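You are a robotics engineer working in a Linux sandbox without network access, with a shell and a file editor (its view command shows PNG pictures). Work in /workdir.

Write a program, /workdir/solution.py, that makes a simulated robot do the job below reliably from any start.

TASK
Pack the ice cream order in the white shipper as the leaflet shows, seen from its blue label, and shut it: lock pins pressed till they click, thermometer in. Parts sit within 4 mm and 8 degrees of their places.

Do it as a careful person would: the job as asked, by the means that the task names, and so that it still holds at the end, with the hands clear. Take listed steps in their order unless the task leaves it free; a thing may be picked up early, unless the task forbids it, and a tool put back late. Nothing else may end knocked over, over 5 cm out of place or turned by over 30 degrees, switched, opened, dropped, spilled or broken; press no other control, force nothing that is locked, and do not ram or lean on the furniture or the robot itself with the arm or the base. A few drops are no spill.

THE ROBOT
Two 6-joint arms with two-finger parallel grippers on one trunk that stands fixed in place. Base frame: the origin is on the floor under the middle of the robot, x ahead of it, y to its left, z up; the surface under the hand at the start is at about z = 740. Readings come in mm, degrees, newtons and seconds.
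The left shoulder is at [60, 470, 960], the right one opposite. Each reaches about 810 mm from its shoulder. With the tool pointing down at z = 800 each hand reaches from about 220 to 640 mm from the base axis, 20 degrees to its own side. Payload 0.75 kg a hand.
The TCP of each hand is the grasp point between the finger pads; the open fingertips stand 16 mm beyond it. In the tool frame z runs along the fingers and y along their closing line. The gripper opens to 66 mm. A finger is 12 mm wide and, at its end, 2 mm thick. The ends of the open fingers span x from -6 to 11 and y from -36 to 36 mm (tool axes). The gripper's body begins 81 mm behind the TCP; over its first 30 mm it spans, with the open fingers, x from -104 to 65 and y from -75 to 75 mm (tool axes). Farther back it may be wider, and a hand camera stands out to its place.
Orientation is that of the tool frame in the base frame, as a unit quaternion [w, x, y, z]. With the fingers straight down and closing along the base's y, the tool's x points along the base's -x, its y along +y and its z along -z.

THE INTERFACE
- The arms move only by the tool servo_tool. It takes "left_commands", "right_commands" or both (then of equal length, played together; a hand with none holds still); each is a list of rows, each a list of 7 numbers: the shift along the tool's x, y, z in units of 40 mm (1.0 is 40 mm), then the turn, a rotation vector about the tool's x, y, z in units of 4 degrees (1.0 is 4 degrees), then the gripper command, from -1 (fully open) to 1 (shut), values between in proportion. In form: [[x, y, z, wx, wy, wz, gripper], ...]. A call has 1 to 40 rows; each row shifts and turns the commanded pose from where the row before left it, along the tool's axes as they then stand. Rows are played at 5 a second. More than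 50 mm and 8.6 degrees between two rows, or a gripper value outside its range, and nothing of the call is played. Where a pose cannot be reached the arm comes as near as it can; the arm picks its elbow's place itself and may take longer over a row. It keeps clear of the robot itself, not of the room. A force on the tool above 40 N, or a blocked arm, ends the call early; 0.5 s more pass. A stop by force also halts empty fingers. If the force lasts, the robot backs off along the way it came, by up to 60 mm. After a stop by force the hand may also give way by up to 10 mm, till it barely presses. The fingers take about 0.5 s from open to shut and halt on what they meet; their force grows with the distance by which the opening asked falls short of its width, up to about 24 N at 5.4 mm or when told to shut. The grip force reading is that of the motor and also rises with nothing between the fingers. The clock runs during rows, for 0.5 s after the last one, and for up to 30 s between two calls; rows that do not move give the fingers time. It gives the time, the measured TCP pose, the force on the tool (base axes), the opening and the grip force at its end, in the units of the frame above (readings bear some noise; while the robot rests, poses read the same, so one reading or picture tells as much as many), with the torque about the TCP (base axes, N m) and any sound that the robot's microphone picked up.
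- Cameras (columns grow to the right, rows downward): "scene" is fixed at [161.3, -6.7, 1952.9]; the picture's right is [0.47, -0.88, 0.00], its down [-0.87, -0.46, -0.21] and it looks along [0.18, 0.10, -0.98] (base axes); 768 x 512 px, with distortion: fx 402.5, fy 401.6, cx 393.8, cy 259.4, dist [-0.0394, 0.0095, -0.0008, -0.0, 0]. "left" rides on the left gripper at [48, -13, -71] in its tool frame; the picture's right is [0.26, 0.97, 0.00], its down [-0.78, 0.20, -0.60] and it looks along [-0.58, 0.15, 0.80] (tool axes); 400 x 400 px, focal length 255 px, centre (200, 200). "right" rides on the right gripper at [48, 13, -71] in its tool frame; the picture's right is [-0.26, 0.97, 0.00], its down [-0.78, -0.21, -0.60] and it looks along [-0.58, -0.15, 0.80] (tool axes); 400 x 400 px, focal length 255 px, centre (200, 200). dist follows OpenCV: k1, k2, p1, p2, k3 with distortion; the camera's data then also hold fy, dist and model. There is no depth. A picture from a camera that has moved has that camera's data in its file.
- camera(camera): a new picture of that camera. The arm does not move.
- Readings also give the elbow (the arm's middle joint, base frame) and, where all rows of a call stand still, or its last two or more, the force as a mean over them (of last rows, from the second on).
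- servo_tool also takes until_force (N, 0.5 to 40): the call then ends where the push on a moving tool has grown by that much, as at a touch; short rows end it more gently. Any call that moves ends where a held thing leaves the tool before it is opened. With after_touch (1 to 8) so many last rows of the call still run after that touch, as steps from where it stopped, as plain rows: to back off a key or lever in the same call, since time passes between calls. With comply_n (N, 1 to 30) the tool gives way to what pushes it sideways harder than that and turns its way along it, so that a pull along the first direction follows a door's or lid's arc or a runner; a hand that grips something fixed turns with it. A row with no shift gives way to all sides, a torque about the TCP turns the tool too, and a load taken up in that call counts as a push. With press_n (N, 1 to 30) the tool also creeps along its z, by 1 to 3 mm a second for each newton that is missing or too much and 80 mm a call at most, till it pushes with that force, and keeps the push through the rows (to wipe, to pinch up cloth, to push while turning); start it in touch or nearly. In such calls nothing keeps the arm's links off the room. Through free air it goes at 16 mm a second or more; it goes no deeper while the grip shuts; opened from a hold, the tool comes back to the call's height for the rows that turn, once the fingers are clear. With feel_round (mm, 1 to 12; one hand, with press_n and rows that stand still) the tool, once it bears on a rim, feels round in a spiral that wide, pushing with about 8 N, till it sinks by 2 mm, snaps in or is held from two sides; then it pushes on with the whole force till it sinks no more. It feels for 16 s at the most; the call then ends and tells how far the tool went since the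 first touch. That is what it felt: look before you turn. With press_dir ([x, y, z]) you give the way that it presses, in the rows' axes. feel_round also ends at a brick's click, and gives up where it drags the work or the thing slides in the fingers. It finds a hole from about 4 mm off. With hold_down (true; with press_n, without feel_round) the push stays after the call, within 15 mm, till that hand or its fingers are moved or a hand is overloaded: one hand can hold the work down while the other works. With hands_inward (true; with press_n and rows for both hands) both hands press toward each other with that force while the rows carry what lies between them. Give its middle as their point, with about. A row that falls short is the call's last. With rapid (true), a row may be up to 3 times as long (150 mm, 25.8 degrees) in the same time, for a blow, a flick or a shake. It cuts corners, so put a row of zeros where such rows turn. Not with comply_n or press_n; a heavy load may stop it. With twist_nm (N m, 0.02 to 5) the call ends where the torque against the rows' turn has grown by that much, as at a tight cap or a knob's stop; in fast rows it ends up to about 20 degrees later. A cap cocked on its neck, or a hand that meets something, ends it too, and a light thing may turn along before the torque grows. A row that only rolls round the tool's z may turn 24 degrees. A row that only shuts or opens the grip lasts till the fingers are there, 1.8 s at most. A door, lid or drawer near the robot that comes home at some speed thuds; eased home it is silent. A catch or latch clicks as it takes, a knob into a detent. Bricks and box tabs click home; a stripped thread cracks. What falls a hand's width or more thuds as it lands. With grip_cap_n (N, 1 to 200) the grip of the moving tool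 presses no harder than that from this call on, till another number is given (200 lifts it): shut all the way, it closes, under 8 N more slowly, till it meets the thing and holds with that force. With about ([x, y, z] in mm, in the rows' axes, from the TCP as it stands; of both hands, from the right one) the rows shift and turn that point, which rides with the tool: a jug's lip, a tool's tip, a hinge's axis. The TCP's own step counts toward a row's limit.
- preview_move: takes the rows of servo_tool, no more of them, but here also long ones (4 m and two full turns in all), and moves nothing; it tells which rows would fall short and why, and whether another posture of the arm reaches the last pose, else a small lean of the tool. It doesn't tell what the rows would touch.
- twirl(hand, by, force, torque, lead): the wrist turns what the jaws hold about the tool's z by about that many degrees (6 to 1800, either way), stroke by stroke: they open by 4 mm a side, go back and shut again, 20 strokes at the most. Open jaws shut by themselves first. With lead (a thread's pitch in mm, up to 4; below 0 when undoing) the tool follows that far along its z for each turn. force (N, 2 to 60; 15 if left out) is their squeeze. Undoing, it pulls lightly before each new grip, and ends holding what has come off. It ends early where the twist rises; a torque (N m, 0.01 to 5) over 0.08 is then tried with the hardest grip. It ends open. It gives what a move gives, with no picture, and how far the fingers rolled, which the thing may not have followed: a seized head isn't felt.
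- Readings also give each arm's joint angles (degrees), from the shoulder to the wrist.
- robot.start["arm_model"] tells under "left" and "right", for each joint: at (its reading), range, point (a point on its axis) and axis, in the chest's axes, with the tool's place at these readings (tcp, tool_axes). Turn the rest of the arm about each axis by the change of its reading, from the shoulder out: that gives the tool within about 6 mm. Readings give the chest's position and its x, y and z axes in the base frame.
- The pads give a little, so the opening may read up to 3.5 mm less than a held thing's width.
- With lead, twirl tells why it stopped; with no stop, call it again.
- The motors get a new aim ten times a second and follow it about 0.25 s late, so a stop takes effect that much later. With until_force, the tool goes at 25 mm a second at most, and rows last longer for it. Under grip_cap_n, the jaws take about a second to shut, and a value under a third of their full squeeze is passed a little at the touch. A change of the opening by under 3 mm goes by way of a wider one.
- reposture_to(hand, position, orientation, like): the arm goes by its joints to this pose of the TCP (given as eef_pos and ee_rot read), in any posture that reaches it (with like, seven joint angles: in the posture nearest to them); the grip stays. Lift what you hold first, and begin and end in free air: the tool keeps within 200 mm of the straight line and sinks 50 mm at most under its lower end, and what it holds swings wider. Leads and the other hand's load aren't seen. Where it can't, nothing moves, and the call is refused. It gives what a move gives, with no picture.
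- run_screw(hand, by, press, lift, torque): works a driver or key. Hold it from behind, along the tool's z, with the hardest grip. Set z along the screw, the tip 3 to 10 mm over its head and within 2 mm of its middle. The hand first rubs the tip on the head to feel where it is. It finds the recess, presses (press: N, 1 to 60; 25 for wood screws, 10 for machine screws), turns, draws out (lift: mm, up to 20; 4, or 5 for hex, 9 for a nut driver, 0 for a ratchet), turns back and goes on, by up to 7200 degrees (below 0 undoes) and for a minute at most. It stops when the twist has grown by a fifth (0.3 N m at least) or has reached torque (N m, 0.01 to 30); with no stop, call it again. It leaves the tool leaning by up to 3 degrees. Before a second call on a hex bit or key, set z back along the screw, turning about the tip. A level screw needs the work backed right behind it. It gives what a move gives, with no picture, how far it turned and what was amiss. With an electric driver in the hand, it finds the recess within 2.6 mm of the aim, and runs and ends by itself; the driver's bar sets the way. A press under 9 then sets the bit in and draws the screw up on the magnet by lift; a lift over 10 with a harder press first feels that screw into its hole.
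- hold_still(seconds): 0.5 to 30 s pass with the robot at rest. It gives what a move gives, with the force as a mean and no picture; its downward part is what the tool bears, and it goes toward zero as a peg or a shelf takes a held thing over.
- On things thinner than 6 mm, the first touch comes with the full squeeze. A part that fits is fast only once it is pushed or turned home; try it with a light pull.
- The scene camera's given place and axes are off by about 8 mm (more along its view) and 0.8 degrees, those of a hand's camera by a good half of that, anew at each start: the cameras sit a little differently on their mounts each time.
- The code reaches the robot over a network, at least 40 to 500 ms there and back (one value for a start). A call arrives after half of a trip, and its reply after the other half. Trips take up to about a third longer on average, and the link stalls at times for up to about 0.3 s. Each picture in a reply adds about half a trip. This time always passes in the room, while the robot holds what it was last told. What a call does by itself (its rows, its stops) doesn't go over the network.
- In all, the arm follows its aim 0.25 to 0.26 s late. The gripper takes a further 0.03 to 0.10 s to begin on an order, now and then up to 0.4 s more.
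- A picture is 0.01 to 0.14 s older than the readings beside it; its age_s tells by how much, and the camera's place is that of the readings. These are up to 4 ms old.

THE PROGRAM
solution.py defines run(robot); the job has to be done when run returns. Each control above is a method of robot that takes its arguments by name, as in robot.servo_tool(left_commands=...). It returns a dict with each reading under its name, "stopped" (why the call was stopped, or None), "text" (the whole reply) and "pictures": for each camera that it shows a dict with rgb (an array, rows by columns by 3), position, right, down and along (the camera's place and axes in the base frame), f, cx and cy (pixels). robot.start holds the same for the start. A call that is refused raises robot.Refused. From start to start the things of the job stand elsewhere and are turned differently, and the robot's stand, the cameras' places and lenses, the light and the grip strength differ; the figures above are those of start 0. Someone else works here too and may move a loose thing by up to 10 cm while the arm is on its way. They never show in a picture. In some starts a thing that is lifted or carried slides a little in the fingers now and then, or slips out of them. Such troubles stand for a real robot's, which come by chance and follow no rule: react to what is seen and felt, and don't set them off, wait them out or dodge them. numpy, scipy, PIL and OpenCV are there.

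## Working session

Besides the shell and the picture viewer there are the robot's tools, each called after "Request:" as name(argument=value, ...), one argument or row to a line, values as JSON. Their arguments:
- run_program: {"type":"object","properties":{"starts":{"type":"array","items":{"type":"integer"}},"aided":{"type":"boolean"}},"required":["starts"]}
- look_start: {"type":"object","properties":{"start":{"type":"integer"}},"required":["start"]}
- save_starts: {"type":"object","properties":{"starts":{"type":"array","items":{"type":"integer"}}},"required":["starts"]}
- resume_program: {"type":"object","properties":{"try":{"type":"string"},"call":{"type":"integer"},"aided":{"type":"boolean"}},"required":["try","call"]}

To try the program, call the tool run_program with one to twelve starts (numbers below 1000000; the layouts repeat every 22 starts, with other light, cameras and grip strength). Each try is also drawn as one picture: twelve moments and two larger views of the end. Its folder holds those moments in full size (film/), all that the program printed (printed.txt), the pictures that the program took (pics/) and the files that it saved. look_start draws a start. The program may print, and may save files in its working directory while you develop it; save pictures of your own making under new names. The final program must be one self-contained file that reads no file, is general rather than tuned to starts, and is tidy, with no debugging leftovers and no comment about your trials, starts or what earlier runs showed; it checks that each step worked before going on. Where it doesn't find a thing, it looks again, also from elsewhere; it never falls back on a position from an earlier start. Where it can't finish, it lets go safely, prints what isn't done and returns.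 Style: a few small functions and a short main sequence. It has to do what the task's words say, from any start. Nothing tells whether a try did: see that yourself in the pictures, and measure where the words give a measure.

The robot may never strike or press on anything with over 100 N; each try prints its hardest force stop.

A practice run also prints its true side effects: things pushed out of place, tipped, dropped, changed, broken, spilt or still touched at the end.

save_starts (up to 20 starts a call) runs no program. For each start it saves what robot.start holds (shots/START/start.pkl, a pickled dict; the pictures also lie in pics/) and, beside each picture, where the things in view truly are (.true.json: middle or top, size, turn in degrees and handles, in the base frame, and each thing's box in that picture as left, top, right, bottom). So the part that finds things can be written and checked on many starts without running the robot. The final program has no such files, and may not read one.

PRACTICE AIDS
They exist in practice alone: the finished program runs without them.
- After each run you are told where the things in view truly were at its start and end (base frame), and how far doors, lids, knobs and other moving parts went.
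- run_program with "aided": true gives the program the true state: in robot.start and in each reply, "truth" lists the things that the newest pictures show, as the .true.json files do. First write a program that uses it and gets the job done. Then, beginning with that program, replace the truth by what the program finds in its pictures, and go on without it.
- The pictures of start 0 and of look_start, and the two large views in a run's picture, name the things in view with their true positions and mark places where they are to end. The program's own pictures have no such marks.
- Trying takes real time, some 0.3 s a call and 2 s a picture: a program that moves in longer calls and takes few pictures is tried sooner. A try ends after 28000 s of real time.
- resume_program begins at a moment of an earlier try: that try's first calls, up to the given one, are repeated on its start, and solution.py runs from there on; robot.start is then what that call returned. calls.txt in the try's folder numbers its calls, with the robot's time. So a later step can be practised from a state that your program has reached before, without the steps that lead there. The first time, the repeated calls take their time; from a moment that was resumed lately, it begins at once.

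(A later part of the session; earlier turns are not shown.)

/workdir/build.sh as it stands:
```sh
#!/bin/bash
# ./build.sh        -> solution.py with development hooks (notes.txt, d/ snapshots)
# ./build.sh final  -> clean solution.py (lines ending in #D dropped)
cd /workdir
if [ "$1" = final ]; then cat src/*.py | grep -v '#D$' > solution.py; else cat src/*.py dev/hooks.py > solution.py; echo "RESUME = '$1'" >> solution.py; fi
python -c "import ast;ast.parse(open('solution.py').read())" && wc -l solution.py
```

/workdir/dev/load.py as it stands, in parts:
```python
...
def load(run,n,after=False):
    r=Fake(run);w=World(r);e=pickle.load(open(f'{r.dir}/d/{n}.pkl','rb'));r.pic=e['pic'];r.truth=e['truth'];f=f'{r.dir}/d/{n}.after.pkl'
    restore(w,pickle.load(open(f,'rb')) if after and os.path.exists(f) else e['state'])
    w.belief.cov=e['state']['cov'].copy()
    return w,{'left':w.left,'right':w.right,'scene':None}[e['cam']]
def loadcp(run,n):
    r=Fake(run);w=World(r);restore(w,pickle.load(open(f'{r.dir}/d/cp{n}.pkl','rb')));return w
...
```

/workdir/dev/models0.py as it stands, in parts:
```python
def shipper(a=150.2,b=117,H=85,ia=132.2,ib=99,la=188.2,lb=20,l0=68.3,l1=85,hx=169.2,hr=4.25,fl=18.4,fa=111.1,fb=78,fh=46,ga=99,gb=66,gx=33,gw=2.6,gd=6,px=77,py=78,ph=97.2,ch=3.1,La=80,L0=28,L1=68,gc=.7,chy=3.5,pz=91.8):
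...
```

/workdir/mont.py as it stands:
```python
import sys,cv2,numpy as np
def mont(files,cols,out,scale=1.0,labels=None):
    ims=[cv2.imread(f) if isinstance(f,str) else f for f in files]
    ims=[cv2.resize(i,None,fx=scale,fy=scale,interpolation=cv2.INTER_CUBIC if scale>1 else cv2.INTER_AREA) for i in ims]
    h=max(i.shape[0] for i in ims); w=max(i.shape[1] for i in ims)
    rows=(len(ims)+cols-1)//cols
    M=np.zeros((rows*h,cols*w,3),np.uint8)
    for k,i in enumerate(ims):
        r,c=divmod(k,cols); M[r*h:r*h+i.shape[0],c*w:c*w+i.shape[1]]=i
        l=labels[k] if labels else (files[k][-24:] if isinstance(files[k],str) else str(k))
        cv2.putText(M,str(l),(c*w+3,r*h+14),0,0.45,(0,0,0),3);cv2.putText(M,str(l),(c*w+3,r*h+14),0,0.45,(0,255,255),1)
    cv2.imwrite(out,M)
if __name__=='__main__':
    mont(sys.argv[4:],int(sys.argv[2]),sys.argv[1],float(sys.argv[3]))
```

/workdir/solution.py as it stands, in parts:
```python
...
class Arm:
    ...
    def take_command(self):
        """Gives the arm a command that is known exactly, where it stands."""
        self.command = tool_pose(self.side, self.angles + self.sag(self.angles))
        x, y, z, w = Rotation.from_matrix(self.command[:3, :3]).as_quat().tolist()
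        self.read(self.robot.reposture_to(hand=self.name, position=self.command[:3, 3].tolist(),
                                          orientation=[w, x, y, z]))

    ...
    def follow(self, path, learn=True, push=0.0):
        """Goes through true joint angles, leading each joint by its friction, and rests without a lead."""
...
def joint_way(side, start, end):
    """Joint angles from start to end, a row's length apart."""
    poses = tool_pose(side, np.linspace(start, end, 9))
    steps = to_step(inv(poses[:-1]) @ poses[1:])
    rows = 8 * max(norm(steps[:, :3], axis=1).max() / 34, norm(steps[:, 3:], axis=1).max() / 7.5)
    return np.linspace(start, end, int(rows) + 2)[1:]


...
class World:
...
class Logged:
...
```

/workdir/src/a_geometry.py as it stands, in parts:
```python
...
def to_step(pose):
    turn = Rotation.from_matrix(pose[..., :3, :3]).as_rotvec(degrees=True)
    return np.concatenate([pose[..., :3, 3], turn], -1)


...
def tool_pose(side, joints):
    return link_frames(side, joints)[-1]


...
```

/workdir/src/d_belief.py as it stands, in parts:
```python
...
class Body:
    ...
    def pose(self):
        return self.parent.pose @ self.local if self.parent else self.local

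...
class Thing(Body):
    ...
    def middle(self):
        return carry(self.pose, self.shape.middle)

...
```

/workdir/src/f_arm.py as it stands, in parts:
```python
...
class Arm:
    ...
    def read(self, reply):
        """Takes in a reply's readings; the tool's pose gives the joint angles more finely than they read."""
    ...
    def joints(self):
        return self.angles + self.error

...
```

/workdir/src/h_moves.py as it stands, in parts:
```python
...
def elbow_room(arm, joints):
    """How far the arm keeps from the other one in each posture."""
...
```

```bash
cd /workdir && cat dev/e7.py; head -80 runs/019_start5/printed.txt; ls dev; cat dev/ed.py dev/c.sh dev/load.py dev/v.py
```

```text
def run(robot):
    robot = Logged(robot); world = World(robot); robot.world = world
    arm = world.left; arm.take_command(); LOG = []
    def go(qs, tag):
        qs = np.array(qs, float); arm.send(list(tool_pose(1, qs)) + [tool_pose(1, qs[-1])] * 2)
        LOG.append((tag, qs[-1], arm.angles.copy()))
    q0 = np.array([10, 40, 60, 0, 65, 0.])
    for tag, d, kick in (('down', [0, .1, 0, 0, 0, 0], 0), ('out', [0, .15, -.2, 0, .1, 0], 0), ('outkick', [0, .15, -.2, 0, .1, 0], 3), ('big', [0, .6, -.8, 0, .4, 0], 0)):
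        go([q0 - 20 * np.array(d) / max(d) * .15], 'x'); go([q0], 'x')
        for k in range(1, 26):
            q = q0 + k * np.array(d)
            go([q + [0, 0, 0, 0, 0, kick], q], tag)
    pickle.dump(LOG, open('log.pkl', 'wb'))
c.sh
e1.py
e2.py
e3.py
e4.py
e5.py
e6.py
e7.py
ed.py
f1.py
f2.py
f3.py
f4.py
f5.py
f6.py
f7.py
fit0.py
held.py
hooks.py
ideal.py
k.py
lay.py
leaf.py
load.py
m.py
m2.py
m3.py
models0.py
n.sh
ortho.py
replay.py
show.py
t.py
t2.py
tdrag.py
tfind.py
tm.py
tth.py
v.py
xlib.py
def sub(f,a,b):
    import glob
    f=glob.glob(f'/workdir/src/{f}_*.py')[0] if len(f)==1 else f
    s=open(f).read();assert s.count(a)==1,(f,s.count(a),a);open(f,'w').write(s.replace(a,b))
#!/bin/bash
# c.sh RUN from to [drop]  : notes between two call numbers
awk -v a=$2 -v b=$3 '{n=substr($1,2)+0} n>=a&&n<=b' /workdir/runs/$1/notes.txt | grep -Ev "${4:-CHECK|misfit|REPLY.*stopped}" | sed -E 's/  */ /g; s/\[ /[/g; s/(\.[0-9])[0-9]/\1/g; s/^\[([0-9]+) [0-9]+s\]/\1/' | cut -c1-170 | head -${5:-45}
import glob,sys,pickle,time,json,os
sys.path.insert(0,'/workdir')
from mont import mont
for _f in sorted(glob.glob('/workdir/src/*.py')): exec(compile(open(_f).read(),_f,'exec'))
np.set_printoptions(precision=2,suppress=True,linewidth=170)
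def draw(view,items,s=2,screens=()):
    im=cv2.resize(np.clip(view.image[:,:,::-1],0,255).astype(np.uint8),None,fx=s,fy=s,interpolation=cv2.INTER_CUBIC)
    c,_=cv2.findContours(cv2.resize(view.clear.astype(np.uint8),None,fx=s,fy=s),cv2.RETR_LIST,cv2.CHAIN_APPROX_NONE);cv2.drawContours(im,c,-1,(0,255,255),1)
    for k,(shape,pose,*col) in enumerate(items):
        m=Marks(view,shape,pose,[(a[0],a[1]) for j,a in enumerate(items) if j!=k],2000)
        for u in view.project(carry(pose,m.points[:m.count])): cv2.circle(im,tuple(np.round(((u+.5)*s-.5)*16).astype(int)),12,col[0] if col else (0,0,255),-1,cv2.LINE_AA,4)
    return im
exec(open('/workdir/dev/hooks.py').read())
class Fake:
    def __init__(s,run):
        s.dir=glob.glob(f'/workdir/runs/{run}')[0];s.start=pickle.load(open(s.dir+'/d/start.pkl','rb'));s.truth=s.start.get('truth')
    def camera(s,camera): return {'pictures':{camera:s.pic}}
def seen(w,view): print(" ".join(f"{tag(w, t)}:{s * 100:.0f}" for t, s, c in getattr(view, "shares", []) if s is not None))
def load(run,n,after=False):
    r=Fake(run);w=World(r);e=pickle.load(open(f'{r.dir}/d/{n}.pkl','rb'));r.pic=e['pic'];r.truth=e['truth'];f=f'{r.dir}/d/{n}.after.pkl'
    restore(w,pickle.load(open(f,'rb')) if after and os.path.exists(f) else e['state'])
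    w.belief.cov=e['state']['cov'].copy()
    return w,{'left':w.left,'right':w.right,'scene':None}[e['cam']]
def loadcp(run,n):
    r=Fake(run);w=World(r);restore(w,pickle.load(open(f'{r.dir}/d/cp{n}.pkl','rb')));return w
def numbers(run): return sorted(int(os.path.basename(f)[:-4]) for f in glob.glob(f'/workdir/runs/{run}/d/[0-9]*.pkl') if 'after' not in f)
def scatter(x,y,c,title,w=400,h=260):
    im=np.full((h,w,3),255,np.uint8);x=np.array(x,float);y=np.array(y,float);(x0,x1),(y0,y1)=(x.min(),x.max()),np.percentile(y,[0.3,99.7])
    for a,b,k in zip(x,y,c): cv2.circle(im,(int(40+(a-x0)/(x1-x0)*(w-50)),int(h-20-(b-y0)/(y1-y0)*(h-40))),2,(0,0,220) if k>0 else (220,0,0) if k<0 else (0,160,0),-1)
    for t,p in ((title,(60,12)),('%.1f'%y1,(0,24)),('%.1f'%y0,(0,h-20)),('%.1f'%((y0+y1)/2),(0,h//2)),('%.1f'%x0,(35,h-4)),('%.1f'%x1,(w-45,h-4))): cv2.putText(im,t,p,0,.42,(0,0,0))
    return im
# usage: v.py RUN "n n n" [cols] [scale]   overlays after the fit -> tmp/a.png (RUN:n picks another run; nb = before fit; nr = raw; n@thing,halfpx[,x,y,z] = zoom)
exec(open('/workdir/dev/load.py').read())
os.system('rm -f /workdir/tmp/a.png')
run=sys.argv[1];ns=sys.argv[2].split() if sys.argv[2]!='all' else [str(n) for n in numbers(run)];ims=[];labels=[]
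for n in ns:
    if ':' in n: run,n=n.split(':')
    n,_,z=n.partition('@');k=min(numbers(run),key=lambda m:abs(m-int(n.rstrip('br'))+.1));labels.append(str(k))
    w,arm=load(run,k,n[-1]!='b');v=w.picture(arm);s=6 if z else 2;im=draw(v,w.parts() if n[-1]!='r' else [],s)
    if z:
        i,*p=z.split(',');t=w.things[int(i)];h=int(p[0]);c=v.project(carry(t.pose,[list(map(float,p[1:])) or t.shape.middle]))[0]
        im=cv2.resize(cv2.getRectSubPix(im,(2*h*s,)*2,tuple((c+.5)*s)),(800,800))
    ims.append(im[::-1,::-1].copy() if arm else im if z else cv2.resize(im,(1200,800))[:,200:1000].copy())
mont(ims,int(sys.argv[3]) if len(sys.argv)>3 else 4,'/workdir/tmp/a.png',float(sys.argv[4])/2 if len(sys.argv)>4 else .5,labels)
```

```bash
cd /workdir && cat > dev/t.py <<'E'
exec(open('/workdir/dev/load.py').read())
L=pickle.load(open('runs/019_start5/log.pkl','rb'))
for tag,q,a in L[:110]:
    print(tag,q[[1,2,4]],(a-q),(tool_pose(1,a)-tool_pose(1,q))[:3,3])
E
python dev/t.py | awk 'NR<=30 || NR%2==0' | head -75; sed -n 1,12p runs/019_start5/calls.txt | cut -c1-400
```

```text
x [37. 60. 65.] [ 0.16  0.75  0.08 -0.01  0.59  0.2 ] [-2.85 -1.08 -8.77]
x [40. 60. 65.] [ 0.14  0.59 -0.02 -0.09  0.39  0.21] [-1.99 -0.8  -6.25]
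down [40.1 60.  65. ] [ 0.13  0.51 -0.01 -0.1   0.3   0.21] [-1.61 -0.72 -5.42]
down [40.2 60.  65. ] [ 0.12  0.44  0.12 -0.02  0.15  0.23] [-1.67 -0.84 -5.42]
down [40.3 60.  65. ] [0.1  0.36 0.19 0.01 0.1  0.22] [-1.69 -0.76 -4.89]
down [40.4 60.  65. ] [ 0.08  0.33  0.28  0.01 -0.02  0.22] [-1.63 -0.58 -5.05]
down [40.5 60.  65. ] [ 0.09  0.25  0.5   0.01 -0.22  0.22] [-1.82 -0.6  -5.33]
down [40.6 60.  65. ] [ 0.06  0.17  0.7   0.   -0.4   0.21] [-1.99 -0.32 -5.62]
down [40.7 60.  65. ] [ 0.07  0.32  0.7  -0.2  -0.21  0.2 ] [-2.71  0.36 -7.29]
down [40.8 60.  65. ] [ 0.07  0.28  0.69 -0.2  -0.21  0.2 ] [-2.59  0.34 -6.78]
down [40.9 60.  65. ] [ 0.08  0.58  0.37 -0.19 -0.03  0.2 ] [-2.19  0.22 -8.05]
down [41. 60. 65.] [ 0.07  0.5   0.38 -0.2  -0.04  0.2 ] [-2.09  0.3  -7.32]
down [41.1 60.  65. ] [ 0.07  0.55  0.38 -0.19 -0.04  0.2 ] [-2.2   0.29 -7.8 ]
down [41.2 60.  65. ] [ 0.06  0.49  0.38 -0.19 -0.03  0.2 ] [-2.16  0.36 -7.19]
down [41.3 60.  65. ] [ 0.05  0.41  0.48 -0.11 -0.14  0.18] [-2.15  0.26 -6.87]
down [41.4 60.  65. ] [ 0.05  0.34  0.49 -0.1  -0.13  0.18] [-2.15  0.24 -6.24]
down [41.5 60.  65. ] [ 0.02  0.29  0.46 -0.1  -0.13  0.21] [-1.92  0.42 -5.53]
down [41.6 60.  65. ] [ 0.02  0.19  0.97 -0.09 -0.43  0.21] [-3.1   0.6  -7.32]
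down [41.7 60.  65. ] [ 0.01  0.28  0.93 -0.09 -0.36  0.21] [-3.25  0.76 -8.01]
down [41.8 60.  65. ] [ 0.02  0.33  0.82 -0.08 -0.32  0.22] [-3.04  0.55 -7.97]
down [41.9 60.  65. ] [ 0.02  0.26  0.81 -0.08 -0.34  0.22] [-2.83  0.53 -7.14]
down [42. 60. 65.] [-0.    0.2   0.83 -0.09 -0.39  0.21] [-2.58  0.8  -6.54]
down [42.1 60.  65. ] [-0.01  0.13  0.83 -0.09 -0.41  0.2 ] [-2.45  0.87 -5.91]
down [42.2 60.  65. ] [ 0.    0.06  1.09 -0.09 -0.64  0.21] [-2.76  0.76 -6.49]
down [42.3 60.  65. ] [ 0.01  0.14  1.11 -0.08 -0.62  0.21] [-3.11  0.73 -7.48]
down [42.4 60.  65. ] [-0.    0.19  1.07 -0.01 -0.62  0.2 ] [-2.99  0.61 -7.67]
down [42.5 60.  65. ] [-0.01  0.11  1.06 -0.01 -0.64  0.2 ] [-2.77  0.59 -6.85]
x [37. 64. 63.] [-0.1   2.5   0.6   0.2   0.2   0.01] [ -5.86   1.41 -28.85]
x [40. 60. 65.] [-0.11 -0.2   1.87  0.09 -0.81  0.01] [-5.01  1.69 -8.55]
out [40.15 59.8  65.1 ] [-0.1   0.1   1.29  0.09 -0.52  0.01] [-3.78  1.36 -8.32]
out [40.45 59.4  65.3 ] [-0.08 -0.07  1.59  0.03 -0.69  0.03] [-4.3   1.49 -8.22]
out [40.75 59.   65.5 ] [-0.05  0.26  1.04 -0.   -0.3   0.  ] [-3.6   1.22 -8.67]
out [41.05 58.6  65.7 ] [-0.06  0.31  1.02  0.03 -0.4  -0.  ] [-3.22  1.14 -8.94]
out [41.35 58.2  65.9 ] [-0.06  0.06  1.35  0.07 -0.59 -0.01] [-3.74  1.04 -8.19]
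out [41.65 57.8  66.1 ] [-0.06 -0.06  1.7   0.1  -0.82 -0.01] [-4.36  1.09 -8.85]
out [41.95 57.4  66.3 ] [-0.06  0.33  1.18  0.11 -0.62 -0.01] [ -3.27   0.82 -10.  ]
out [42.25 57.   66.5 ] [-0.06  0.27  1.34  0.11 -0.76 -0.01] [ -3.4    0.85 -10.14]
out [42.55 56.6  66.7 ] [-0.05  0.03  1.65  0.11 -0.93 -0.01] [-3.87  0.87 -9.39]
out [42.85 56.2  66.9 ] [-0.07 -0.08  1.91  0.12 -1.09  0.03] [-4.3   1.08 -9.73]
out [43.15 55.8  67.1 ] [-0.07  0.19  1.3   0.13 -0.64  0.03] [-3.51  0.91 -9.25]
out [43.45 55.4  67.3 ] [-0.05  0.07  1.58  0.13 -0.85  0.03] [-3.86  0.73 -9.48]
out [43.75 55.   67.5 ] [-0.05 -0.11  1.83  0.13 -1.    0.03] [-4.21  0.84 -9.01]
x [40. 60. 65.] [-0.07  0.12  1.63 -0.04 -0.86  0.04] [ -4.13   1.6  -10.34]
outkick [40.3 59.6 65.2] [-0.06  0.32  1.18  0.21 -0.43 -0.09] [ -3.94   0.63 -10.01]
outkick [40.6 59.2 65.4] [-0.06  0.24  1.2   0.   -0.43  0.21] [-3.87  1.24 -9.28]
outkick [40.9 58.8 65.6] [-0.03  0.3   1.07  0.09 -0.34  0.  ] [-3.7   0.67 -9.15]
outkick [41.2 58.4 65.8] [-0.03  0.21  1.21  0.08 -0.4   0.21] [-4.    0.8  -9.01]
outkick [41.5 58.  66. ] [-0.06  0.11  1.39  0.09 -0.41  0.1 ] [-4.63  1.12 -9.17]
outkick [41.8 57.6 66.2] [-0.03  0.2   1.19  0.14 -0.4   0.04] [-3.93  0.55 -8.83]
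outkick [42.1 57.2 66.4] [-0.03  0.03  1.52 -0.08 -0.7   0.12] [-4.02  1.27 -8.77]
outkick [42.4 56.8 66.6] [-0.03  0.13  1.32 -0.01 -0.49  0.33] [-4.06  1.   -8.81]
outkick [42.7 56.4 66.8] [-0.01  0.18  1.5   0.11 -0.6  -0.09] [ -4.58   0.51 -10.26]
outkick [43. 56. 67.] [-0.01  0.26  1.19 -0.03 -0.3   0.33] [-4.25  0.94 -9.5 ]
outkick [43.3 55.6 67.2] [ 0.    0.15  1.4   0.11 -0.54  0.33] [-4.34  0.36 -9.51]
outkick [43.6 55.2 67.4] [-0.02  0.14  1.36  0.21 -0.55  0.21] [-4.13  0.27 -9.14]
x [37. 64. 63.] [-0.03  2.35  1.08  0.01 -0.34  0.01] [ -6.08   1.4  -29.73]
big [40.6 59.2 65.4] [-0.01 -0.16  1.79  0.02 -0.81 -0.09] [-4.78  0.85 -8.38]
big [41.8 57.6 66.2] [-0.    0.01  1.63  0.01 -0.79 -0.05] [-4.3   0.76 -9.22]
big [43. 56. 67.] [-0.06 -0.06  1.73  0.1  -0.78 -0.11] [-4.57  1.12 -9.09]
big [44.2 54.4 67.8] [-0.03 -0.36  2.37  0.13 -1.24 -0.06] [-5.41  0.8  -9.39]
big [45.4 52.8 68.6] [-0.05 -0.03  1.78  0.1  -0.92 -0.07] [-4.26  0.93 -9.53]
big [46.6 51.2 69.4] [-0.05 -0.2   2.14  0.11 -0.98 -0.06] [-5.31  1.04 -9.9 ]
big [47.8 49.6 70.2] [-0.08 -0.4   2.24  0.2  -1.04 -0.08] [-5.11  1.06 -8.32]
big [49. 48. 71.] [-0.05 -0.51  2.47  0.22 -1.13 -0.07] [-5.58  0.83 -8.38]
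big [50.2 46.4 71.8] [-0.09 -0.31  2.34  0.22 -1.34 -0.08] [-4.49  0.98 -9.58]
big [51.4 44.8 72.6] [-0.06 -0.43  2.54  0.2  -1.34 -0.08] [-5.03  0.91 -9.43]
big [52.6 43.2 73.4] [-0.05 -0.2   2.11 -0.02 -0.89 -0.09] [-5.    1.48 -9.63]
big [53.8 41.6 74.2] [-0.03 -0.49  2.59 -0.01 -1.14 -0.08] [-5.48  1.37 -9.16]
big [55. 40. 75.] [-0.05 -0.55  2.71 -0.   -1.32 -0.09] [-5.12  1.42 -9.07]
1 0.9 s reposture_to
2 3.5 s servo_tool
3 4.9 s servo_tool
4 6.5 s servo_tool
5 8.1 s servo_tool
6 9.7 s servo_tool
7 11.3 s servo_tool
8 12.9 s servo_tool
9 14.5 s servo_tool
10 16.3 s servo_tool
11 17.9 s servo_tool
12 19.4 s servo_tool
```

```bash
cd /workdir; cat dev/m3.py; python dev/m3.py | head -30
```

```text
exec(open('/workdir/dev/load.py').read())
def jac(side,q):
    P=tool_pose(side,q);return (to_step(at(*-P[:3,3])@tool_pose(side,q+0.01*np.eye(6))@inv(P)@at(*P[:3,3]))/0.01).T
def feats(side,q,ways):
    s=np.sin(np.radians([q[1]+11,q[1]+q[2]]));J=jac(side,q);P=tool_pose(side,q)
    tau=-J[2]/8.7
    lev=tau.copy();lev[1]=0.6*(1.5*s[0]+s[1])/2.3+0.4*tau[1];lev[2]=.5*s[1]*.6+.5*tau[2]
    return np.hstack([np.eye(6),np.diag(lev),-np.diag(ways),-np.diag(ways*abs(lev)),inv(J)]),J
rows=[]
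for run in sys.argv[1:]:
  for side in (1,):
    M=[m for m in pickle.load(open(f'runs/{run}/d/moves.pkl','rb')) if m[0]==side and m[1]][:150]
    start,want,got,ways,sag,fr=(np.array([m[k] for m in M]) for k in range(2,8))
    lag=got-want-sag-ways*fr
    F,J=map(np.array,zip(*[feats(side,q,w) for q,w in zip(want,ways)]))
    prior=np.r_[[.2]*6,[1]*6,[.5]*6,[1]*6,[5]*3,[1]*3]
    A=F[ways!=0]*prior;c=np.linalg.solve(A.T@A/.04+np.eye(30),A.T@lag[ways!=0]/.04)*prior
    res=(lag-F@c)*(ways!=0);print(run,side);print(c.reshape(5,6));print('res',res.std(0),'old',(got-want).std(0))
    print('cart',np.einsum('nij,nj->ni',J,res).std(0),'old',np.einsum('nij,nj->ni',J,got-want).std(0))
    d=np.log10(abs(want-start)+.01)
    rows.append(np.hstack([scatter(d[:,1],res[:,1],ways[:,1],'sh res v log travel'),scatter(d[:,2],res[:,2],ways[:,2],'elbow res v log travel'),scatter(res[:,2],res[:,4],ways[:,4],'wrist res v elbow res'),scatter(range(len(M)),res[:,4],ways[:,4],'wrist res v time')]))
cv2.imwrite('tmp/a.png',np.vstack(rows))Traceback (most recent call last):
  File "/workdir/dev/m3.py", line 22, in <module>
    cv2.imwrite('tmp/a.png',np.vstack(rows))
                            ~~~~~~~~~^^^^^^
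    return _nx.concatenate(arrs, 0, dtype=dtype, casting=casting)
           ~~~~~~~~~~~~~~~^^^^^^^^^^^^^^^^^^^^^^^^^^^^^^^^^^^^^^^
ValueError: need at least one array to concatenate
```

```bash
cd /workdir && python dev/m3.py 017_start4 017_start5 017_start12 | head -40; cat dev/m2.py | head -30
```

```text
017_start4 1
[[ 0.05  0.26  0.06 -0.09 -0.01 -0.07]
 [-0.    1.49  0.42  1.13  1.06  0.  ]
 [ 0.17  0.39  0.68  0.16  0.23  0.14]
 [ 0.    0.92 -0.44 -0.34  0.38  0.  ]
 [ 0.55  1.18  0.8   0.02 -0.11  0.04]]
res [0.08 0.17 0.29 0.14 0.23 0.17] old [0.09 0.22 0.37 0.17 0.24 0.2 ]
cart [0.76 0.82 1.48 0.14 0.15 0.13] old [1.14 0.86 2.13 0.17 0.23 0.15]
017_start5 1
[[-0.07 -0.26  0.09  0.05  0.13  0.19]
 [ 0.    1.55  0.65  0.75  0.89  0.  ]
 [ 0.1   0.34  0.08  0.16  0.25  0.19]
 [-0.    0.95  0.51  0.29  0.06 -0.  ]
 [-0.04 -0.77 -0.34  0.23  0.12 -0.18]]
res [0.12 0.24 0.41 0.18 0.36 0.23] old [0.11 0.35 0.49 0.21 0.32 0.23]
cart [0.96 1.02 2.1  0.17 0.24 0.18] old [1.12 0.96 3.02 0.19 0.29 0.16]
017_start12 1
[[ 0.01  0.06 -0.23  0.12  0.13 -0.19]
 [ 0.    1.62  0.95  1.58  0.05 -0.  ]
 [ 0.15  0.53  0.79  0.15  0.31  0.15]
 [ 0.    0.79 -0.65 -0.55 -0.31  0.  ]
 [ 0.43  0.78 -0.    0.04 -0.02  0.1 ]]
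res [0.1  0.35 0.42 0.13 0.23 0.19] old [0.1  0.39 0.46 0.18 0.26 0.22]
cart [1.04 0.84 3.69 0.21 0.29 0.14] old [1.15 0.97 4.2  0.27 0.31 0.16]
exec(open('/workdir/dev/load.py').read())
rows=[]
for i,run in enumerate(sys.argv[1:]):
    M=[m for m in pickle.load(open(f'runs/{run}/d/moves.pkl','rb')) if m[0]==1 and m[1]]
    start,want,got,ways,sag,fr=(np.array([m[k] for m in M]) for k in range(2,8))
    lag=got-want-sag-ways*fr;n=range(len(M))
    lever=1.5*np.sin(np.radians(want[:,1]+11))+np.sin(np.radians(want[:,1]+want[:,2]))
    rows.append(np.hstack([scatter(lever,lag[:,1],ways[:,1],run+' shoulder v lever'),scatter(want[:,2],lag[:,2],ways[:,2],'elbow v elbow'),scatter(n,lag[:,1],ways[:,1],'shoulder v time'),scatter(want[:,2],lag[:,4],ways[:,4],'wrist v elbow')]))
cv2.imwrite('tmp/a.png',np.vstack(rows))
```

```bash
cd /workdir && for s in 0 1 4 5 12 16; do echo == $s; grep -E "MISHAP|TROUBLE|END" runs/017_start$s/notes.txt | cut -c1-150 | head -16; done; dev/c.sh 017_start0 560 720 "look|CHECK|misfit|lower" 50
```

```text
== 0
[342 657s] MISHAP the chocolate cup has moved
[647 1269s] MISHAP the right arm stopped early: stopped in row 10 (right hand): the held thing left the tool; the commanded pose is now the measured o
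[648 1278s] MISHAP the ice brick is not in the hand
[694 1362s] MISHAP the left arm stopped early: stopped in row 13 (left hand): the force on the tool passed its limit at 40 N (the readings are from af
[727 1425s] MISHAP something is in the left hand's way
[817 1579s] MISHAP the left arm stopped early: stopped in row 14 (left hand): the held thing left the tool; the commanded pose is now the measured one
[819 1592s] MISHAP the ice brick is not in the hand
[890 1778s] MISHAP the ice brick is not to be found
[954 1952s] MISHAP the ice brick is not to be found
[993 2056s] MISHAP the ice brick has moved
[1057 2229s] MISHAP the ice brick has moved
[1057 2229s] TROUBLE one step went wrong too often
[1059 2238s] END real 1807 cpu 275
== 1
[61 177s] TROUBLE the shipper's label is not to be seen
[63 187s] END real 201 cpu 54
== 4
[299 647s] MISHAP the chocolate cup has moved
[588 1313s] MISHAP the pistachio cup does not go in
[604 1346s] MISHAP the pistachio cup has moved
[965 2084s] MISHAP the left arm stopped early: stopped in row 9 (left hand): the arm was blocked; the commanded pose is now the measured one
[967 2094s] MISHAP the left arm stopped early: stopped in row 10 (left hand): the arm was blocked; the commanded pose is now the measured one
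[991 2147s] MISHAP the lock pin has moved
[997 2163s] MISHAP the lock pin cannot be grasped as it lies
[997 2163s] MISHAP the lock pin cannot be grasped as it lies
[997 2163s] MISHAP the lock pin cannot be grasped as it lies
[997 2163s] TROUBLE one step went wrong too often
[999 2173s] END real 1767 cpu 148
== 5
[215 528s] MISHAP something is in the left hand's way
[365 834s] MISHAP the strawberry cup has moved
[398 899s] MISHAP something is in the left hand's way
[643 1391s] MISHAP the right arm stopped early: stopped in row 13 (right hand): the arm was blocked; the commanded pose is now the measured one
[644 1398s] MISHAP the right arm stopped early: stopped in row 8 (right hand): the arm was blocked; the commanded pose is now the measured one
[649 1415s] MISHAP something is in the right hand's way
[733 1578s] MISHAP something is in the left hand's way
[1084 2343s] MISHAP the lock pin has moved
[1090 2357s] MISHAP the lock pin cannot be grasped as it lies
[1090 2357s] MISHAP the lock pin cannot be grasped as it lies
[1090 2357s] MISHAP the lock pin cannot be grasped as it lies
[1090 2357s] MISHAP the lock pin cannot be grasped as it lies
[1090 2357s] MISHAP the lock pin cannot be grasped as it lies
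[1090 2357s] TROUBLE one step went wrong too often
[1092 2370s] END real 1863 cpu 162
== 12
[64 179s] MISHAP the shipper has moved
[492 995s] MISHAP something is in the left hand's way
[739 1474s] MISHAP the left arm stopped early: stopped in row 4 (left hand): the force on the tool passed its limit at 40 N (the readings are from aft
[764 1512s] MISHAP the lock pin has moved
[780 1545s] MISHAP the lock pin is not in the hand
[791 1572s] MISHAP the left arm stopped early: out of reach
[792 1575s] MISHAP the left arm stopped early: out of reach
[793 1577s] MISHAP the left arm stopped early: out of reach
[793 1577s] TROUBLE one step went wrong too often
[795 1590s] END real 1338 cpu 119
== 16
[185 396s] MISHAP the shipper has moved
[230 482s] MISHAP the shipper has moved
[293 609s] MISHAP the strawberry cup cannot be grasped as it lies
[293 609s] MISHAP the strawberry cup cannot be grasped as it lies
[293 609s] MISHAP the strawberry cup cannot be grasped as it lies
[293 609s] MISHAP the strawberry cup cannot be grasped as it lies
[293 609s] MISHAP the strawberry cup cannot be grasped as it lies
[293 609s] MISHAP the strawberry cup cannot be grasped as it lies
[293 609s] TROUBLE one step went wrong too often
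[295 622s] END real 580 cpu 82
563 over [0.8 -0.3 -0.8 0.0 -0.3 -0.0] in hand [1.0 -0.1 -0.5 -0.2 -1.6 -0.0] [32. 48. 54. 18. 80. -100.]
574 VERDICT pistachio cup [0.1 2.1 0. ] tilt 0
574 plan ice brick right 7.1 [356.7 -142.7 748. 0. 0. 120. ]
580 at grasp [-1.1 -0.0 -1.7 -0.1 -0.1 0.1] [42.3 51.5 53.0 -15.2 61.0 48.0]
582 gripped 17.7
588 over [0.1 -0.3 -0.6 -0.0 0. 0.1] in hand [-3.7 -0.2 5.3 1.6 -1.0 -0.2] [39. 26. 99. 23. 56. -95.]
595 plan ice brick left 1.9 direct
603 at grasp [1.1 0.7 1.5 -0.1 0.0 -0.0] [65.0 58.6 43.5 -3.6 47.0 6.4]
605 gripped 17.7
617 over [1.1 2.0 0.4 0.2 -0.2 -0.2] in hand [-3.0 -0.1 -1.1 -0.1 0.5 -0.2] [17. 45. 50. 29. 74. -73.]
626 wiggled [1.6 3.8 6.5 0.8 -0.6 -0.1]
629 entered [-0.3 -1.0 22.3 0.0 0.5 0. ]
638 VERDICT ice brick [-0.0 1.1 0. ] tilt 0
638 plan ice brick right 6.5 [356.7 -142.7 748. 0. 0. 120. ]
643 at grasp [-1.1 0.3 -1.6 -0.1 -0.2 0.1] [36.1 50.0 54.3 -6.3 67.4 38.2]
645 gripped 17.7
647 REPLY servo_tool {'stopped': 'stopped in row 10 (right hand): the held thing left the tool; the commanded pose is now the measured one', 'stopped in row 10 (right han
647 MISHAP the right arm stopped early: stopped in row 10 (right hand): the held thing left the tool; the commanded pose is now the measured one
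648 MISHAP the ice brick is not in the hand
656 candidate ice brick 0.4 [539.7 -130.0 748. 0. 0. 7.2 ]
658 plan ice brick right 6.5 [356.7 -142.7 748. 0. 0. 120. ]
666 at grasp [-0.5 0.3 -1.1 -0.0 0.0 0.1 ] [37.0 50.2 53.8 -7.7 69.6 40.0]
668 gripped 17.7
674 over [-0.6 -0.5 -0.9 -0.2 0.1 0.1] in hand [-4.4 0.1 2.7 2.0 0.5 0.0] [43. 27. 97. 13. 57. -85.]
681 plan ice brick left 2.0 direct
690 at grasp [0.2 0.5 0.2 -0.0 0.1 0.0] [65.2 57.8 44.5 -4.4 47.0 7.8]
692 gripped 17.7
694 REPLY servo_tool {'stopped': 'stopped in row 13 (left hand): the force on the tool passed its limit at 40 N (the readings are from after the stop); the commanded pose
694 MISHAP the left arm stopped early: stopped in row 13 (left hand): the force on the tool passed its limit at 40 N (the readings are from after the stop); the commanded
703 over [1.2 8.0 2.8 1.8 -0.3 0.5] in hand [2.4 0.2 -1.9 0.3 -8.1 0.3] [-26. 11. 127. -33. 35. 91.]
710 plan ice brick left 0.2 direct
716 at grasp [0.8 -0.7 0.7 0.2 0.4 -0.4] [-36.6 15.7 118.2 -0.3 44.6 54.4]
718 gripped 17.7
```

```bash
cd /workdir && python dev/v.py 017_start0 "640 650 683 685 696 700 812 822" 4 1 && dev/c.sh 017_start0 795 825 "CHECK|misfit|lower|REPLY" 30; sed -n '644,649p;691,696p;814,819p' runs/017_start0/calls.txt
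```

```text
795 look R dira2:22!28 brtr3:98 lopi17:71 icbr9:83
797 over [-0.8 0.1 -1.2 0.1 0.2 0.1] in hand [2.7 0.6 1.7 1.6 -0.9 0. ] [49. 28. 93. -1. 61. -71.]
803 look L sh0:84 dira2:98 brtr3:46!87 lodi4:93 shdi6:98 shdi5:99 chcu14:89 icbr10:70 chcu13:83 icbr7:82 icbr8:99 picu16:89 stcu11:77 icbr9:71 picu15:82 stcu12:84 lopi18:
804 look R dira2:77 brtr3:26!74 icbr9:87 sh0:77 li1:96 th19:61 lopi18:78 lopi17:74
804 plan ice brick left 1.7 direct
807 look L brtr3:51!100 icbr10:82 icbr9:83
809 look L brtr3:52!80 icbr9:91 icbr10:95
813 at grasp [-0.8 1.1 -0.5 -0.4 -0.1 0.3] [64.8 56.7 45.9 -3.4 48.0 6.4]
815 gripped 17.7
817 MISHAP the left arm stopped early: stopped in row 14 (left hand): the held thing left the tool; the commanded pose is now the measured one
819 MISHAP the ice brick is not in the hand
825 look L li1:95
644 1263.3 s servo_tool
645 1264.5 s servo_tool
646 1266.6 s servo_tool
647 1269.4 s servo_tool
648 1277.9 s servo_tool
649 1279.1 s servo_tool
691 1355.2 s servo_tool
692 1356.4 s servo_tool
693 1358.4 s servo_tool
694 1361.6 s servo_tool
695 1373.8 s servo_tool
696 1376.5 s servo_tool
814 1572.5 s servo_tool
815 1573.7 s servo_tool
816 1575.7 s servo_tool
817 1579.1 s servo_tool
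818 1591.3 s servo_tool
819 1592.1 s servo_tool
```

View /workdir/tmp/a.png

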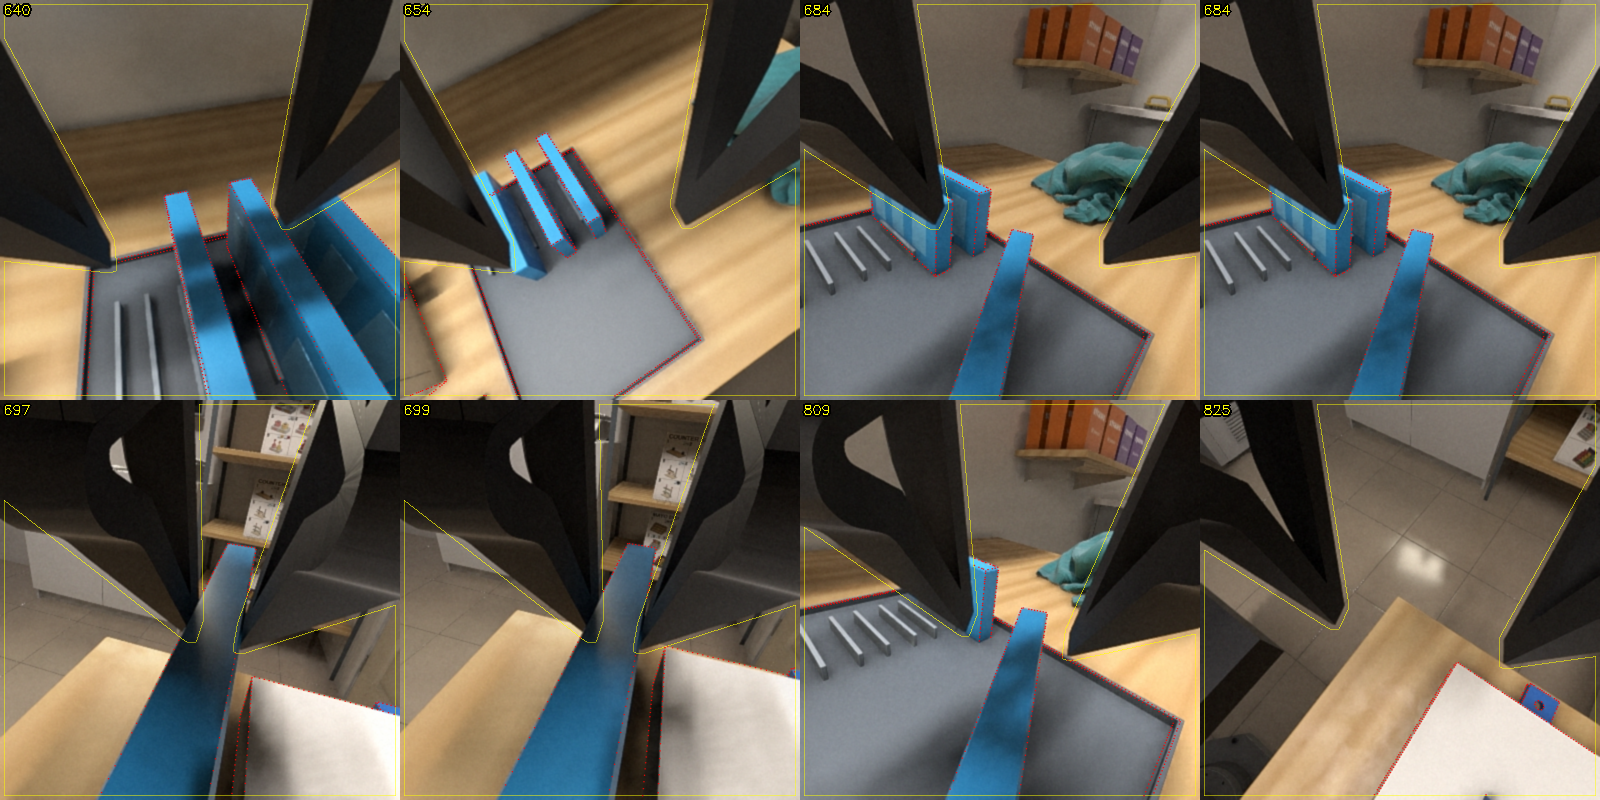

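```bash
cd /workdir && cat > dev/t.py <<'E'
exec(open('/workdir/dev/load.py').read())
M=pickle.load(open('runs/017_start0/d/moves.pkl','rb'))
for n in (694,817):
    w=loadcp('017_start0',n);a=w.left
    print(n,'left',to_step(a.pose)[:3],a.joints,'right',to_step(w.right.pose)[:3],w.right.joints)
    print('held',a.held and to_step(a.held.pose),'room',elbow_room(a,a.joints[None]))
    for t in w.things:
        if norm(t.middle[:2]-a.pose[:2,3])<250: print('  ',t.name,t.found,to_step(t.pose))
e=pickle.load(open('runs/017_start0/d/684.pkl','rb'))
for q in e['truth']: print(q['name'],q['centre'],q['yaw'])
E
python dev/t.py | head -60
```

```text
694 left [399.1  -64.38 858.07] [ 56.21  52.26  47.26   5.01  62.07 -13.45] right [ 326.47 -448.19  981.65] [  4.21 -15.41 121.61   0.65  73.35   4.19]
held [392.75 -51.05 772.79  11.07  -6.61 111.42] room [214.43]
   divider rack True [329.57 170.12 740.    -0.    -0.   -90.08]
   brick tray True [ 460.96 -165.28  740.      0.     -0.     -0.33]
   ice brick True [392.75 -51.05 772.79  11.07  -6.61 111.42]
   ice brick True [ 544.32 -190.35  748.      0.     -0.     -0.11]
   ice brick True [ 544.26 -240.42  748.      0.     -0.     -0.13]
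   pistachio cup True [493.4  123.35 758.15  -0.    -0.33 -38.53]
   lock pin True [269.51  86.04 740.34  -0.88  -0.44  -4.8 ]
   lock pin True [384.72  57.52 739.18  -1.44  -0.41 -10.44]
817 left [422.49 -69.28 954.85] [ 59.08  50.29  34.32 -10.33  71.25  24.  ] right [ 327.22 -445.92  982.49] [  4.45 -15.59 121.62   0.98  73.05   4.4 ]
held [419.38 -67.12 867.16   4.61  -1.42 143.61] room [183.42]
   brick tray True [ 461.03 -165.37  740.      0.     -0.     -0.35]
   ice brick True [419.38 -67.12 867.16   4.61  -1.42 143.61]
   ice brick True [ 544.28 -240.47  748.      0.     -0.     -0.12]
   pistachio cup True [556.89 131.99 758.06  -0.08  -0.35  36.62]
   pistachio cup True [493.55 123.88 758.09   0.    -0.34 -38.62]
   lock pin True [269.55  86.12 740.33  -0.68  -0.36  -5.23]
   lock pin True [384.74  57.46 739.2   -1.43  -0.41 -10.73]
insulated shipper [521.0, 194.0, 788.0] -83.0
shipper lid [493.0, 574.0, 768.0] -90.0
slim ice brick [610.0, 205.0, 799.0] 97.0
slim ice brick [362.0, -146.0, 789.0] 121.0
slim ice brick [549.0, -190.0, 789.0] 0.0
slim ice brick [549.0, -240.0, 789.0] 0.0
strawberry ice cream cup [547.0, 263.0, 784.0] 112.0
strawberry ice cream cup [480.0, 257.0, 784.0] -179.0
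chocolate ice cream cup [487.0, 191.0, 784.0] 150.0
chocolate ice cream cup [554.0, 198.0, 784.0] 83.0
pistachio ice cream cup [561.0, 132.0, 784.0] -68.0
pistachio ice cream cup [498.0, 124.0, 784.0] -61.0
long card divider [521.0, 194.0, 778.0] -83.0
short card divider [525.0, 161.0, 778.0] -173.0
short card divider [517.0, 227.0, 778.0] 7.0
dial thermometer [359.0, 322.0, 778.0] -90.0
```

```bash
cd /workdir && grep -h "REPLY" runs/017_start{0,4,5,12}/notes.txt | cut -c1-420 | head -30; dev/c.sh 017_start5 632 660 "look|CHECK|misfit|REPLY" 30; cat > dev/t.py <<'E'
exec(open('/workdir/dev/load.py').read())
for n in (643,644,649):
    w=loadcp('017_start5',n);a=w.right
    print(n,to_step(a.pose)[:3],a.angles,'other',to_step(w.left.pose)[:3],a.bias,a.friction)
    print('held',a.held and to_step(a.held.pose),'room',elbow_room(a,a.joints[None]))
print(to_step(w.shipper.pose),to_step(w.tray.pose))
E
python dev/t.py | head -30
```

```text
[647 1269s] REPLY servo_tool {'stopped': 'stopped in row 10 (right hand): the held thing left the tool; the commanded pose is now the measured one', 'stopped in row 10 (right hand)': 'the held thing left the tool; the commanded pose is now the measured one'}
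[694 1362s] REPLY servo_tool {'stopped': 'stopped in row 13 (left hand): the force on the tool passed its limit at 40 N (the readings are from after the stop); the commanded pose is now the measured one', 'stops so far': '1, the hardest at 40 N', 'stopped in row 13 (left hand)': 'the force on the tool passed its limit at 40 N (the readings are from after the stop); the commanded pose is now the measured one'}
[817 1579s] REPLY servo_tool {'stopped': 'stopped in row 14 (left hand): the held thing left the tool; the commanded pose is now the measured one', 'heard': 'thud', 'stops so far': '1, the hardest at 40 N', 'stopped in row 14 (left hand)': 'the held thing left the tool; the commanded pose is now the measured one'}
[949 2053s] REPLY servo_tool {'heard': 'snap'}
[965 2084s] REPLY servo_tool {'stopped': 'stopped in row 9 (left hand): the arm was blocked; the commanded pose is now the measured one', 'stops so far': 1, 'stopped in row 9 (left hand)': 'the arm was blocked; the commanded pose is now the measured one'}
[967 2094s] REPLY servo_tool {'stopped': 'stopped in row 10 (left hand): the arm was blocked; the commanded pose is now the measured one', 'heard': 'pop', 'stops so far': 2, 'stopped in row 10 (left hand)': 'the arm was blocked; the commanded pose is now the measured one'}
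[643 1391s] REPLY servo_tool {'stopped': 'stopped in row 13 (right hand): the arm was blocked; the commanded pose is now the measured one', 'stops so far': 1, 'stopped in row 13 (right hand)': 'the arm was blocked; the commanded pose is now the measured one'}
[644 1398s] REPLY servo_tool {'stopped': 'stopped in row 8 (right hand): the arm was blocked; the commanded pose is now the measured one', 'stops so far': 2, 'stopped in row 8 (right hand)': 'the arm was blocked; the commanded pose is now the measured one'}
[979 2093s] REPLY servo_tool {'heard': 'snap', 'stops so far': 2}
[739 1474s] REPLY servo_tool {'stopped': 'stopped in row 4 (left hand): the force on the tool passed its limit at 40 N (the readings are from after the stop); the commanded pose is now the measured one', 'stops so far': '1, the hardest at 40 N', 'stopped in row 4 (left hand)': 'the force on the tool passed its limit at 40 N (the readings are from after the stop); the commanded pose is now the measured one'}
[791 1572s] REPLY servo_tool {'left hand out of reach, approached as far as the arm can': 'row 16 (row 16: joint 6 at its end (1 is at the shoulder); short by 10.0 mm and 1.0 degrees)', 'stops so far': '1, the hardest at 40 N'}
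[792 1575s] REPLY servo_tool {'left hand out of reach, approached as far as the arm can': 'row 7 (row 7: joint 6 at its end (1 is at the shoulder); short by 22.0 mm and 1.0 degrees)', 'stops so far': '1, the hardest at 40 N'}
[793 1577s] REPLY servo_tool {'left hand out of reach, approached as far as the arm can': 'row 7 (row 7: joint 6 at its end (1 is at the shoulder); short by 4.0 mm and 0.0 degrees)', 'stops so far': '1, the hardest at 40 N'}
632 VERDICT pistachio cup [-0.5 -0.0 0. ] tilt 0
632 plan ice brick right 11.3 [454.0 -96.0 748. 0. 0. 120. ]
639 at grasp [1.7 -0.3 0.6 0.2 0.1 0.0] [46.8 61.7 40.4 -35.7 54.2 62.6]
641 gripped 17.7
643 MISHAP the right arm stopped early: stopped in row 13 (right hand): the arm was blocked; the commanded pose is now the measured one
644 MISHAP the right arm stopped early: stopped in row 8 (right hand): the arm was blocked; the commanded pose is now the measured one
649 MISHAP something is in the right hand's way
656 over [0.7 0.6 0.4 0.0 -0.0 -0. ] in hand [-5.2 -0.3 7.0 1.9 -3.6 -2.4] [32. 30. 99. 49. 44. -91.]
657 lower [1.0 0.4 0.3 0.2 0.0 -0.0]
643 [572.05 -54.44 927.74] [ 46.8   57.52  28.36 -26.7   70.43  50.62] other [327.18 449.84 984.28] [ 0.17 -0.43 -0.33 -0.45  0.17  0.2 ] [0.1  1.3  0.52 0.2  0.22 0.27]
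held [569.81 -60.55 843.76  -4.15   4.97  -0.63] room [303.07]
644 [560.15 -65.18 942.72] [ 46.92  55.95  27.69 -25.97  76.04  47.79] other [327.19 449.65 984.5 ] [ 0.17 -0.43 -0.33 -0.45  0.17  0.2 ] [0.1  1.3  0.52 0.2  0.22 0.27]
held [553.81 -75.47 859.37  -7.03   7.76  -0.75] room [301.38]
649 [ 445.44 -132.44  850.94] [  27.73   40.11   77.17   40.34   67.27 -105.47] other [327.2  449.45 984.69] [0.13 0.17 0.2  0.03 0.   0.24] [0.1  1.56 0.54 0.21 0.27 0.25]
held [ 443.19 -124.31  762.97   -0.86   -1.19  120.36] room [431.57]
[566.09 232.77 740.     0.     0.   -81.87] [ 508.81 -118.29  740.      0.     -0.     -0.49]
```

```bash
cd /workdir && cat > dev/e8.py <<'E'
def run(robot):
    robot = Logged(robot); world = World(robot); robot.world = world
    arm = world.right; arm.take_command()
    def attempt(path, tag):
        try: arm.follow(path); print(tag, 'ok', arm.angles)
        except Trouble as t: print(tag, str(t)[30:110], arm.angles); arm.take_command()
    g = np.array([32, 22, 95, 42, 52, -85.])
    attempt(joint_way(-1, arm.angles, g), 'go')
    for elbow in (26, 30, 36, 45):
      for sub in (1, 2):
        q = np.array([48, 59 - (elbow - 26) / 2, elbow, -32, 69, 58.])
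        attempt(joint_way(-1, arm.angles, q), 'out')
        p = joint_way(-1, arm.angles, g); p = np.linspace(arm.angles, g, len(p) * sub + 1)[1:]
        attempt(p, f'in {elbow} {sub} rows {len(p)}')
E
./build.sh >/dev/null; cat dev/e8.py >> solution.py
```

```text
(no output)
```

Request:
run_program(
  starts=[5],
  aided=true,
)

```text
start 5: the program ran to its end; ended at 103 s after 19 calls; force stops 0; side effects: none; picture: runs/020_start5/film.png
truly, at the start (base frame, mm): insulated shipper middle [590.0, 214.0, 788.0], turned -92.0 degrees; shipper lid middle [509.0, 544.0, 768.0], turned 0.0 degrees; slim ice brick middle [599.0, -40.0, 789.0], turned 0.0 degrees; slim ice brick middle [599.0, -90.0, 789.0], turned 0.0 degrees; slim ice brick middle [599.0, -140.0, 789.0], turned 0.0 degrees; slim ice brick middle [599.0, -190.0, 789.0], turned 0.0 degrees; strawberry ice cream cup middle [391.0, -115.0, 774.0], turned -90.0 degrees; strawberry ice cream cup middle [469.0, -190.0, 774.0], turned -115.0 degrees; chocolate ice cream cup middle [381.0, -314.0, 766.0], turned 72.0 degrees; chocolate ice cream cup middle [571.0, -293.0, 766.0], turned 65.0 degrees; pistachio ice cream cup middle [391.0, -40.0, 774.0], turned -40.0 degrees; pistachio ice cream cup middle [469.0, -115.0, 774.0], turned -65.0 degrees; long card divider middle [406.0, 240.0, 768.0], turned -90.0 degrees; short card divider middle [364.0, 318.0, 768.0], turned -90.0 degrees; short card divider middle [364.0, 162.0, 768.0], turned -90.0 degrees; dial thermometer middle [306.0, 399.0, 769.0], turned -163.0 degrees
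truly, at the end (base frame, mm): insulated shipper middle [590.0, 214.0, 788.0], turned -92.0 degrees; shipper lid middle [509.0, 544.0, 768.0], turned 0.0 degrees; slim ice brick middle [599.0, -40.0, 789.0], turned 0.0 degrees; slim ice brick middle [599.0, -90.0, 789.0], turned 0.0 degrees; slim ice brick middle [599.0, -140.0, 789.0], turned 0.0 degrees; slim ice brick middle [599.0, -190.0, 789.0], turned 0.0 degrees; strawberry ice cream cup middle [391.0, -115.0, 774.0], turned -90.0 degrees; strawberry ice cream cup middle [469.0, -190.0, 774.0], turned -115.0 degrees; chocolate ice cream cup middle [381.0, -314.0, 766.0], turned 72.0 degrees; chocolate ice cream cup middle [571.0, -293.0, 766.0], turned 65.0 degrees; pistachio ice cream cup middle [391.0, -40.0, 774.0], turned -40.0 degrees; pistachio ice cream cup middle [469.0, -115.0, 774.0], turned -65.0 degrees; long card divider middle [406.0, 240.0, 768.0], turned -90.0 degrees; short card divider middle [364.0, 318.0, 768.0], turned -90.0 degrees; short card divider middle [364.0, 162.0, 768.0], turned -90.0 degrees; dial thermometer middle [306.0, 399.0, 769.0], turned -163.0 degrees
go ok [ 31.99  22.28  95.    41.76  51.91 -84.96]
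out ok [ 47.99  58.76  25.57 -31.79  69.57  57.71]
in 26 1 rows 19 ok [ 31.99  22.53  94.99  41.71  51.91 -84.9 ]
out ok [ 47.96  58.98  26.61 -31.51  68.56  58.  ]
in 26 2 rows 36 ok [ 31.83  22.29  95.17  41.95  52.08 -85.28]
out ok [ 48.05  57.21  29.49 -31.72  69.39  58.12]
in 30 1 rows 18 ok [ 31.95  22.01  95.56  41.89  51.77 -85.12]
out ok [ 48.22  57.01  28.41 -31.9   70.    57.81]
in 30 2 rows 38 ok [ 31.89  22.2   94.82  41.89  51.99 -85.09]
out ok [ 48.02  53.54  36.78 -31.94  68.5   58.59]
in 36 1 rows 18 ok [ 32.14  21.99  95.15  41.91  51.77 -85.1 ]
out ok [ 47.92  54.25  35.59 -31.9   69.36  58.03]
in 36 2 rows 36 ok [ 31.91  22.34  94.64  41.7   52.09 -84.89]
out ok [ 47.92  49.42  45.49 -31.68  68.77  57.93]
in 45 1 rows 18 ok [ 31.93  22.01  94.89  41.62  52.2  -84.88]
out ok [ 47.97  49.28  44.23 -31.52  69.55  57.71]
in 45 2 rows 36 ok [ 32.04  21.86  95.33  41.71  51.65 -84.92]
```

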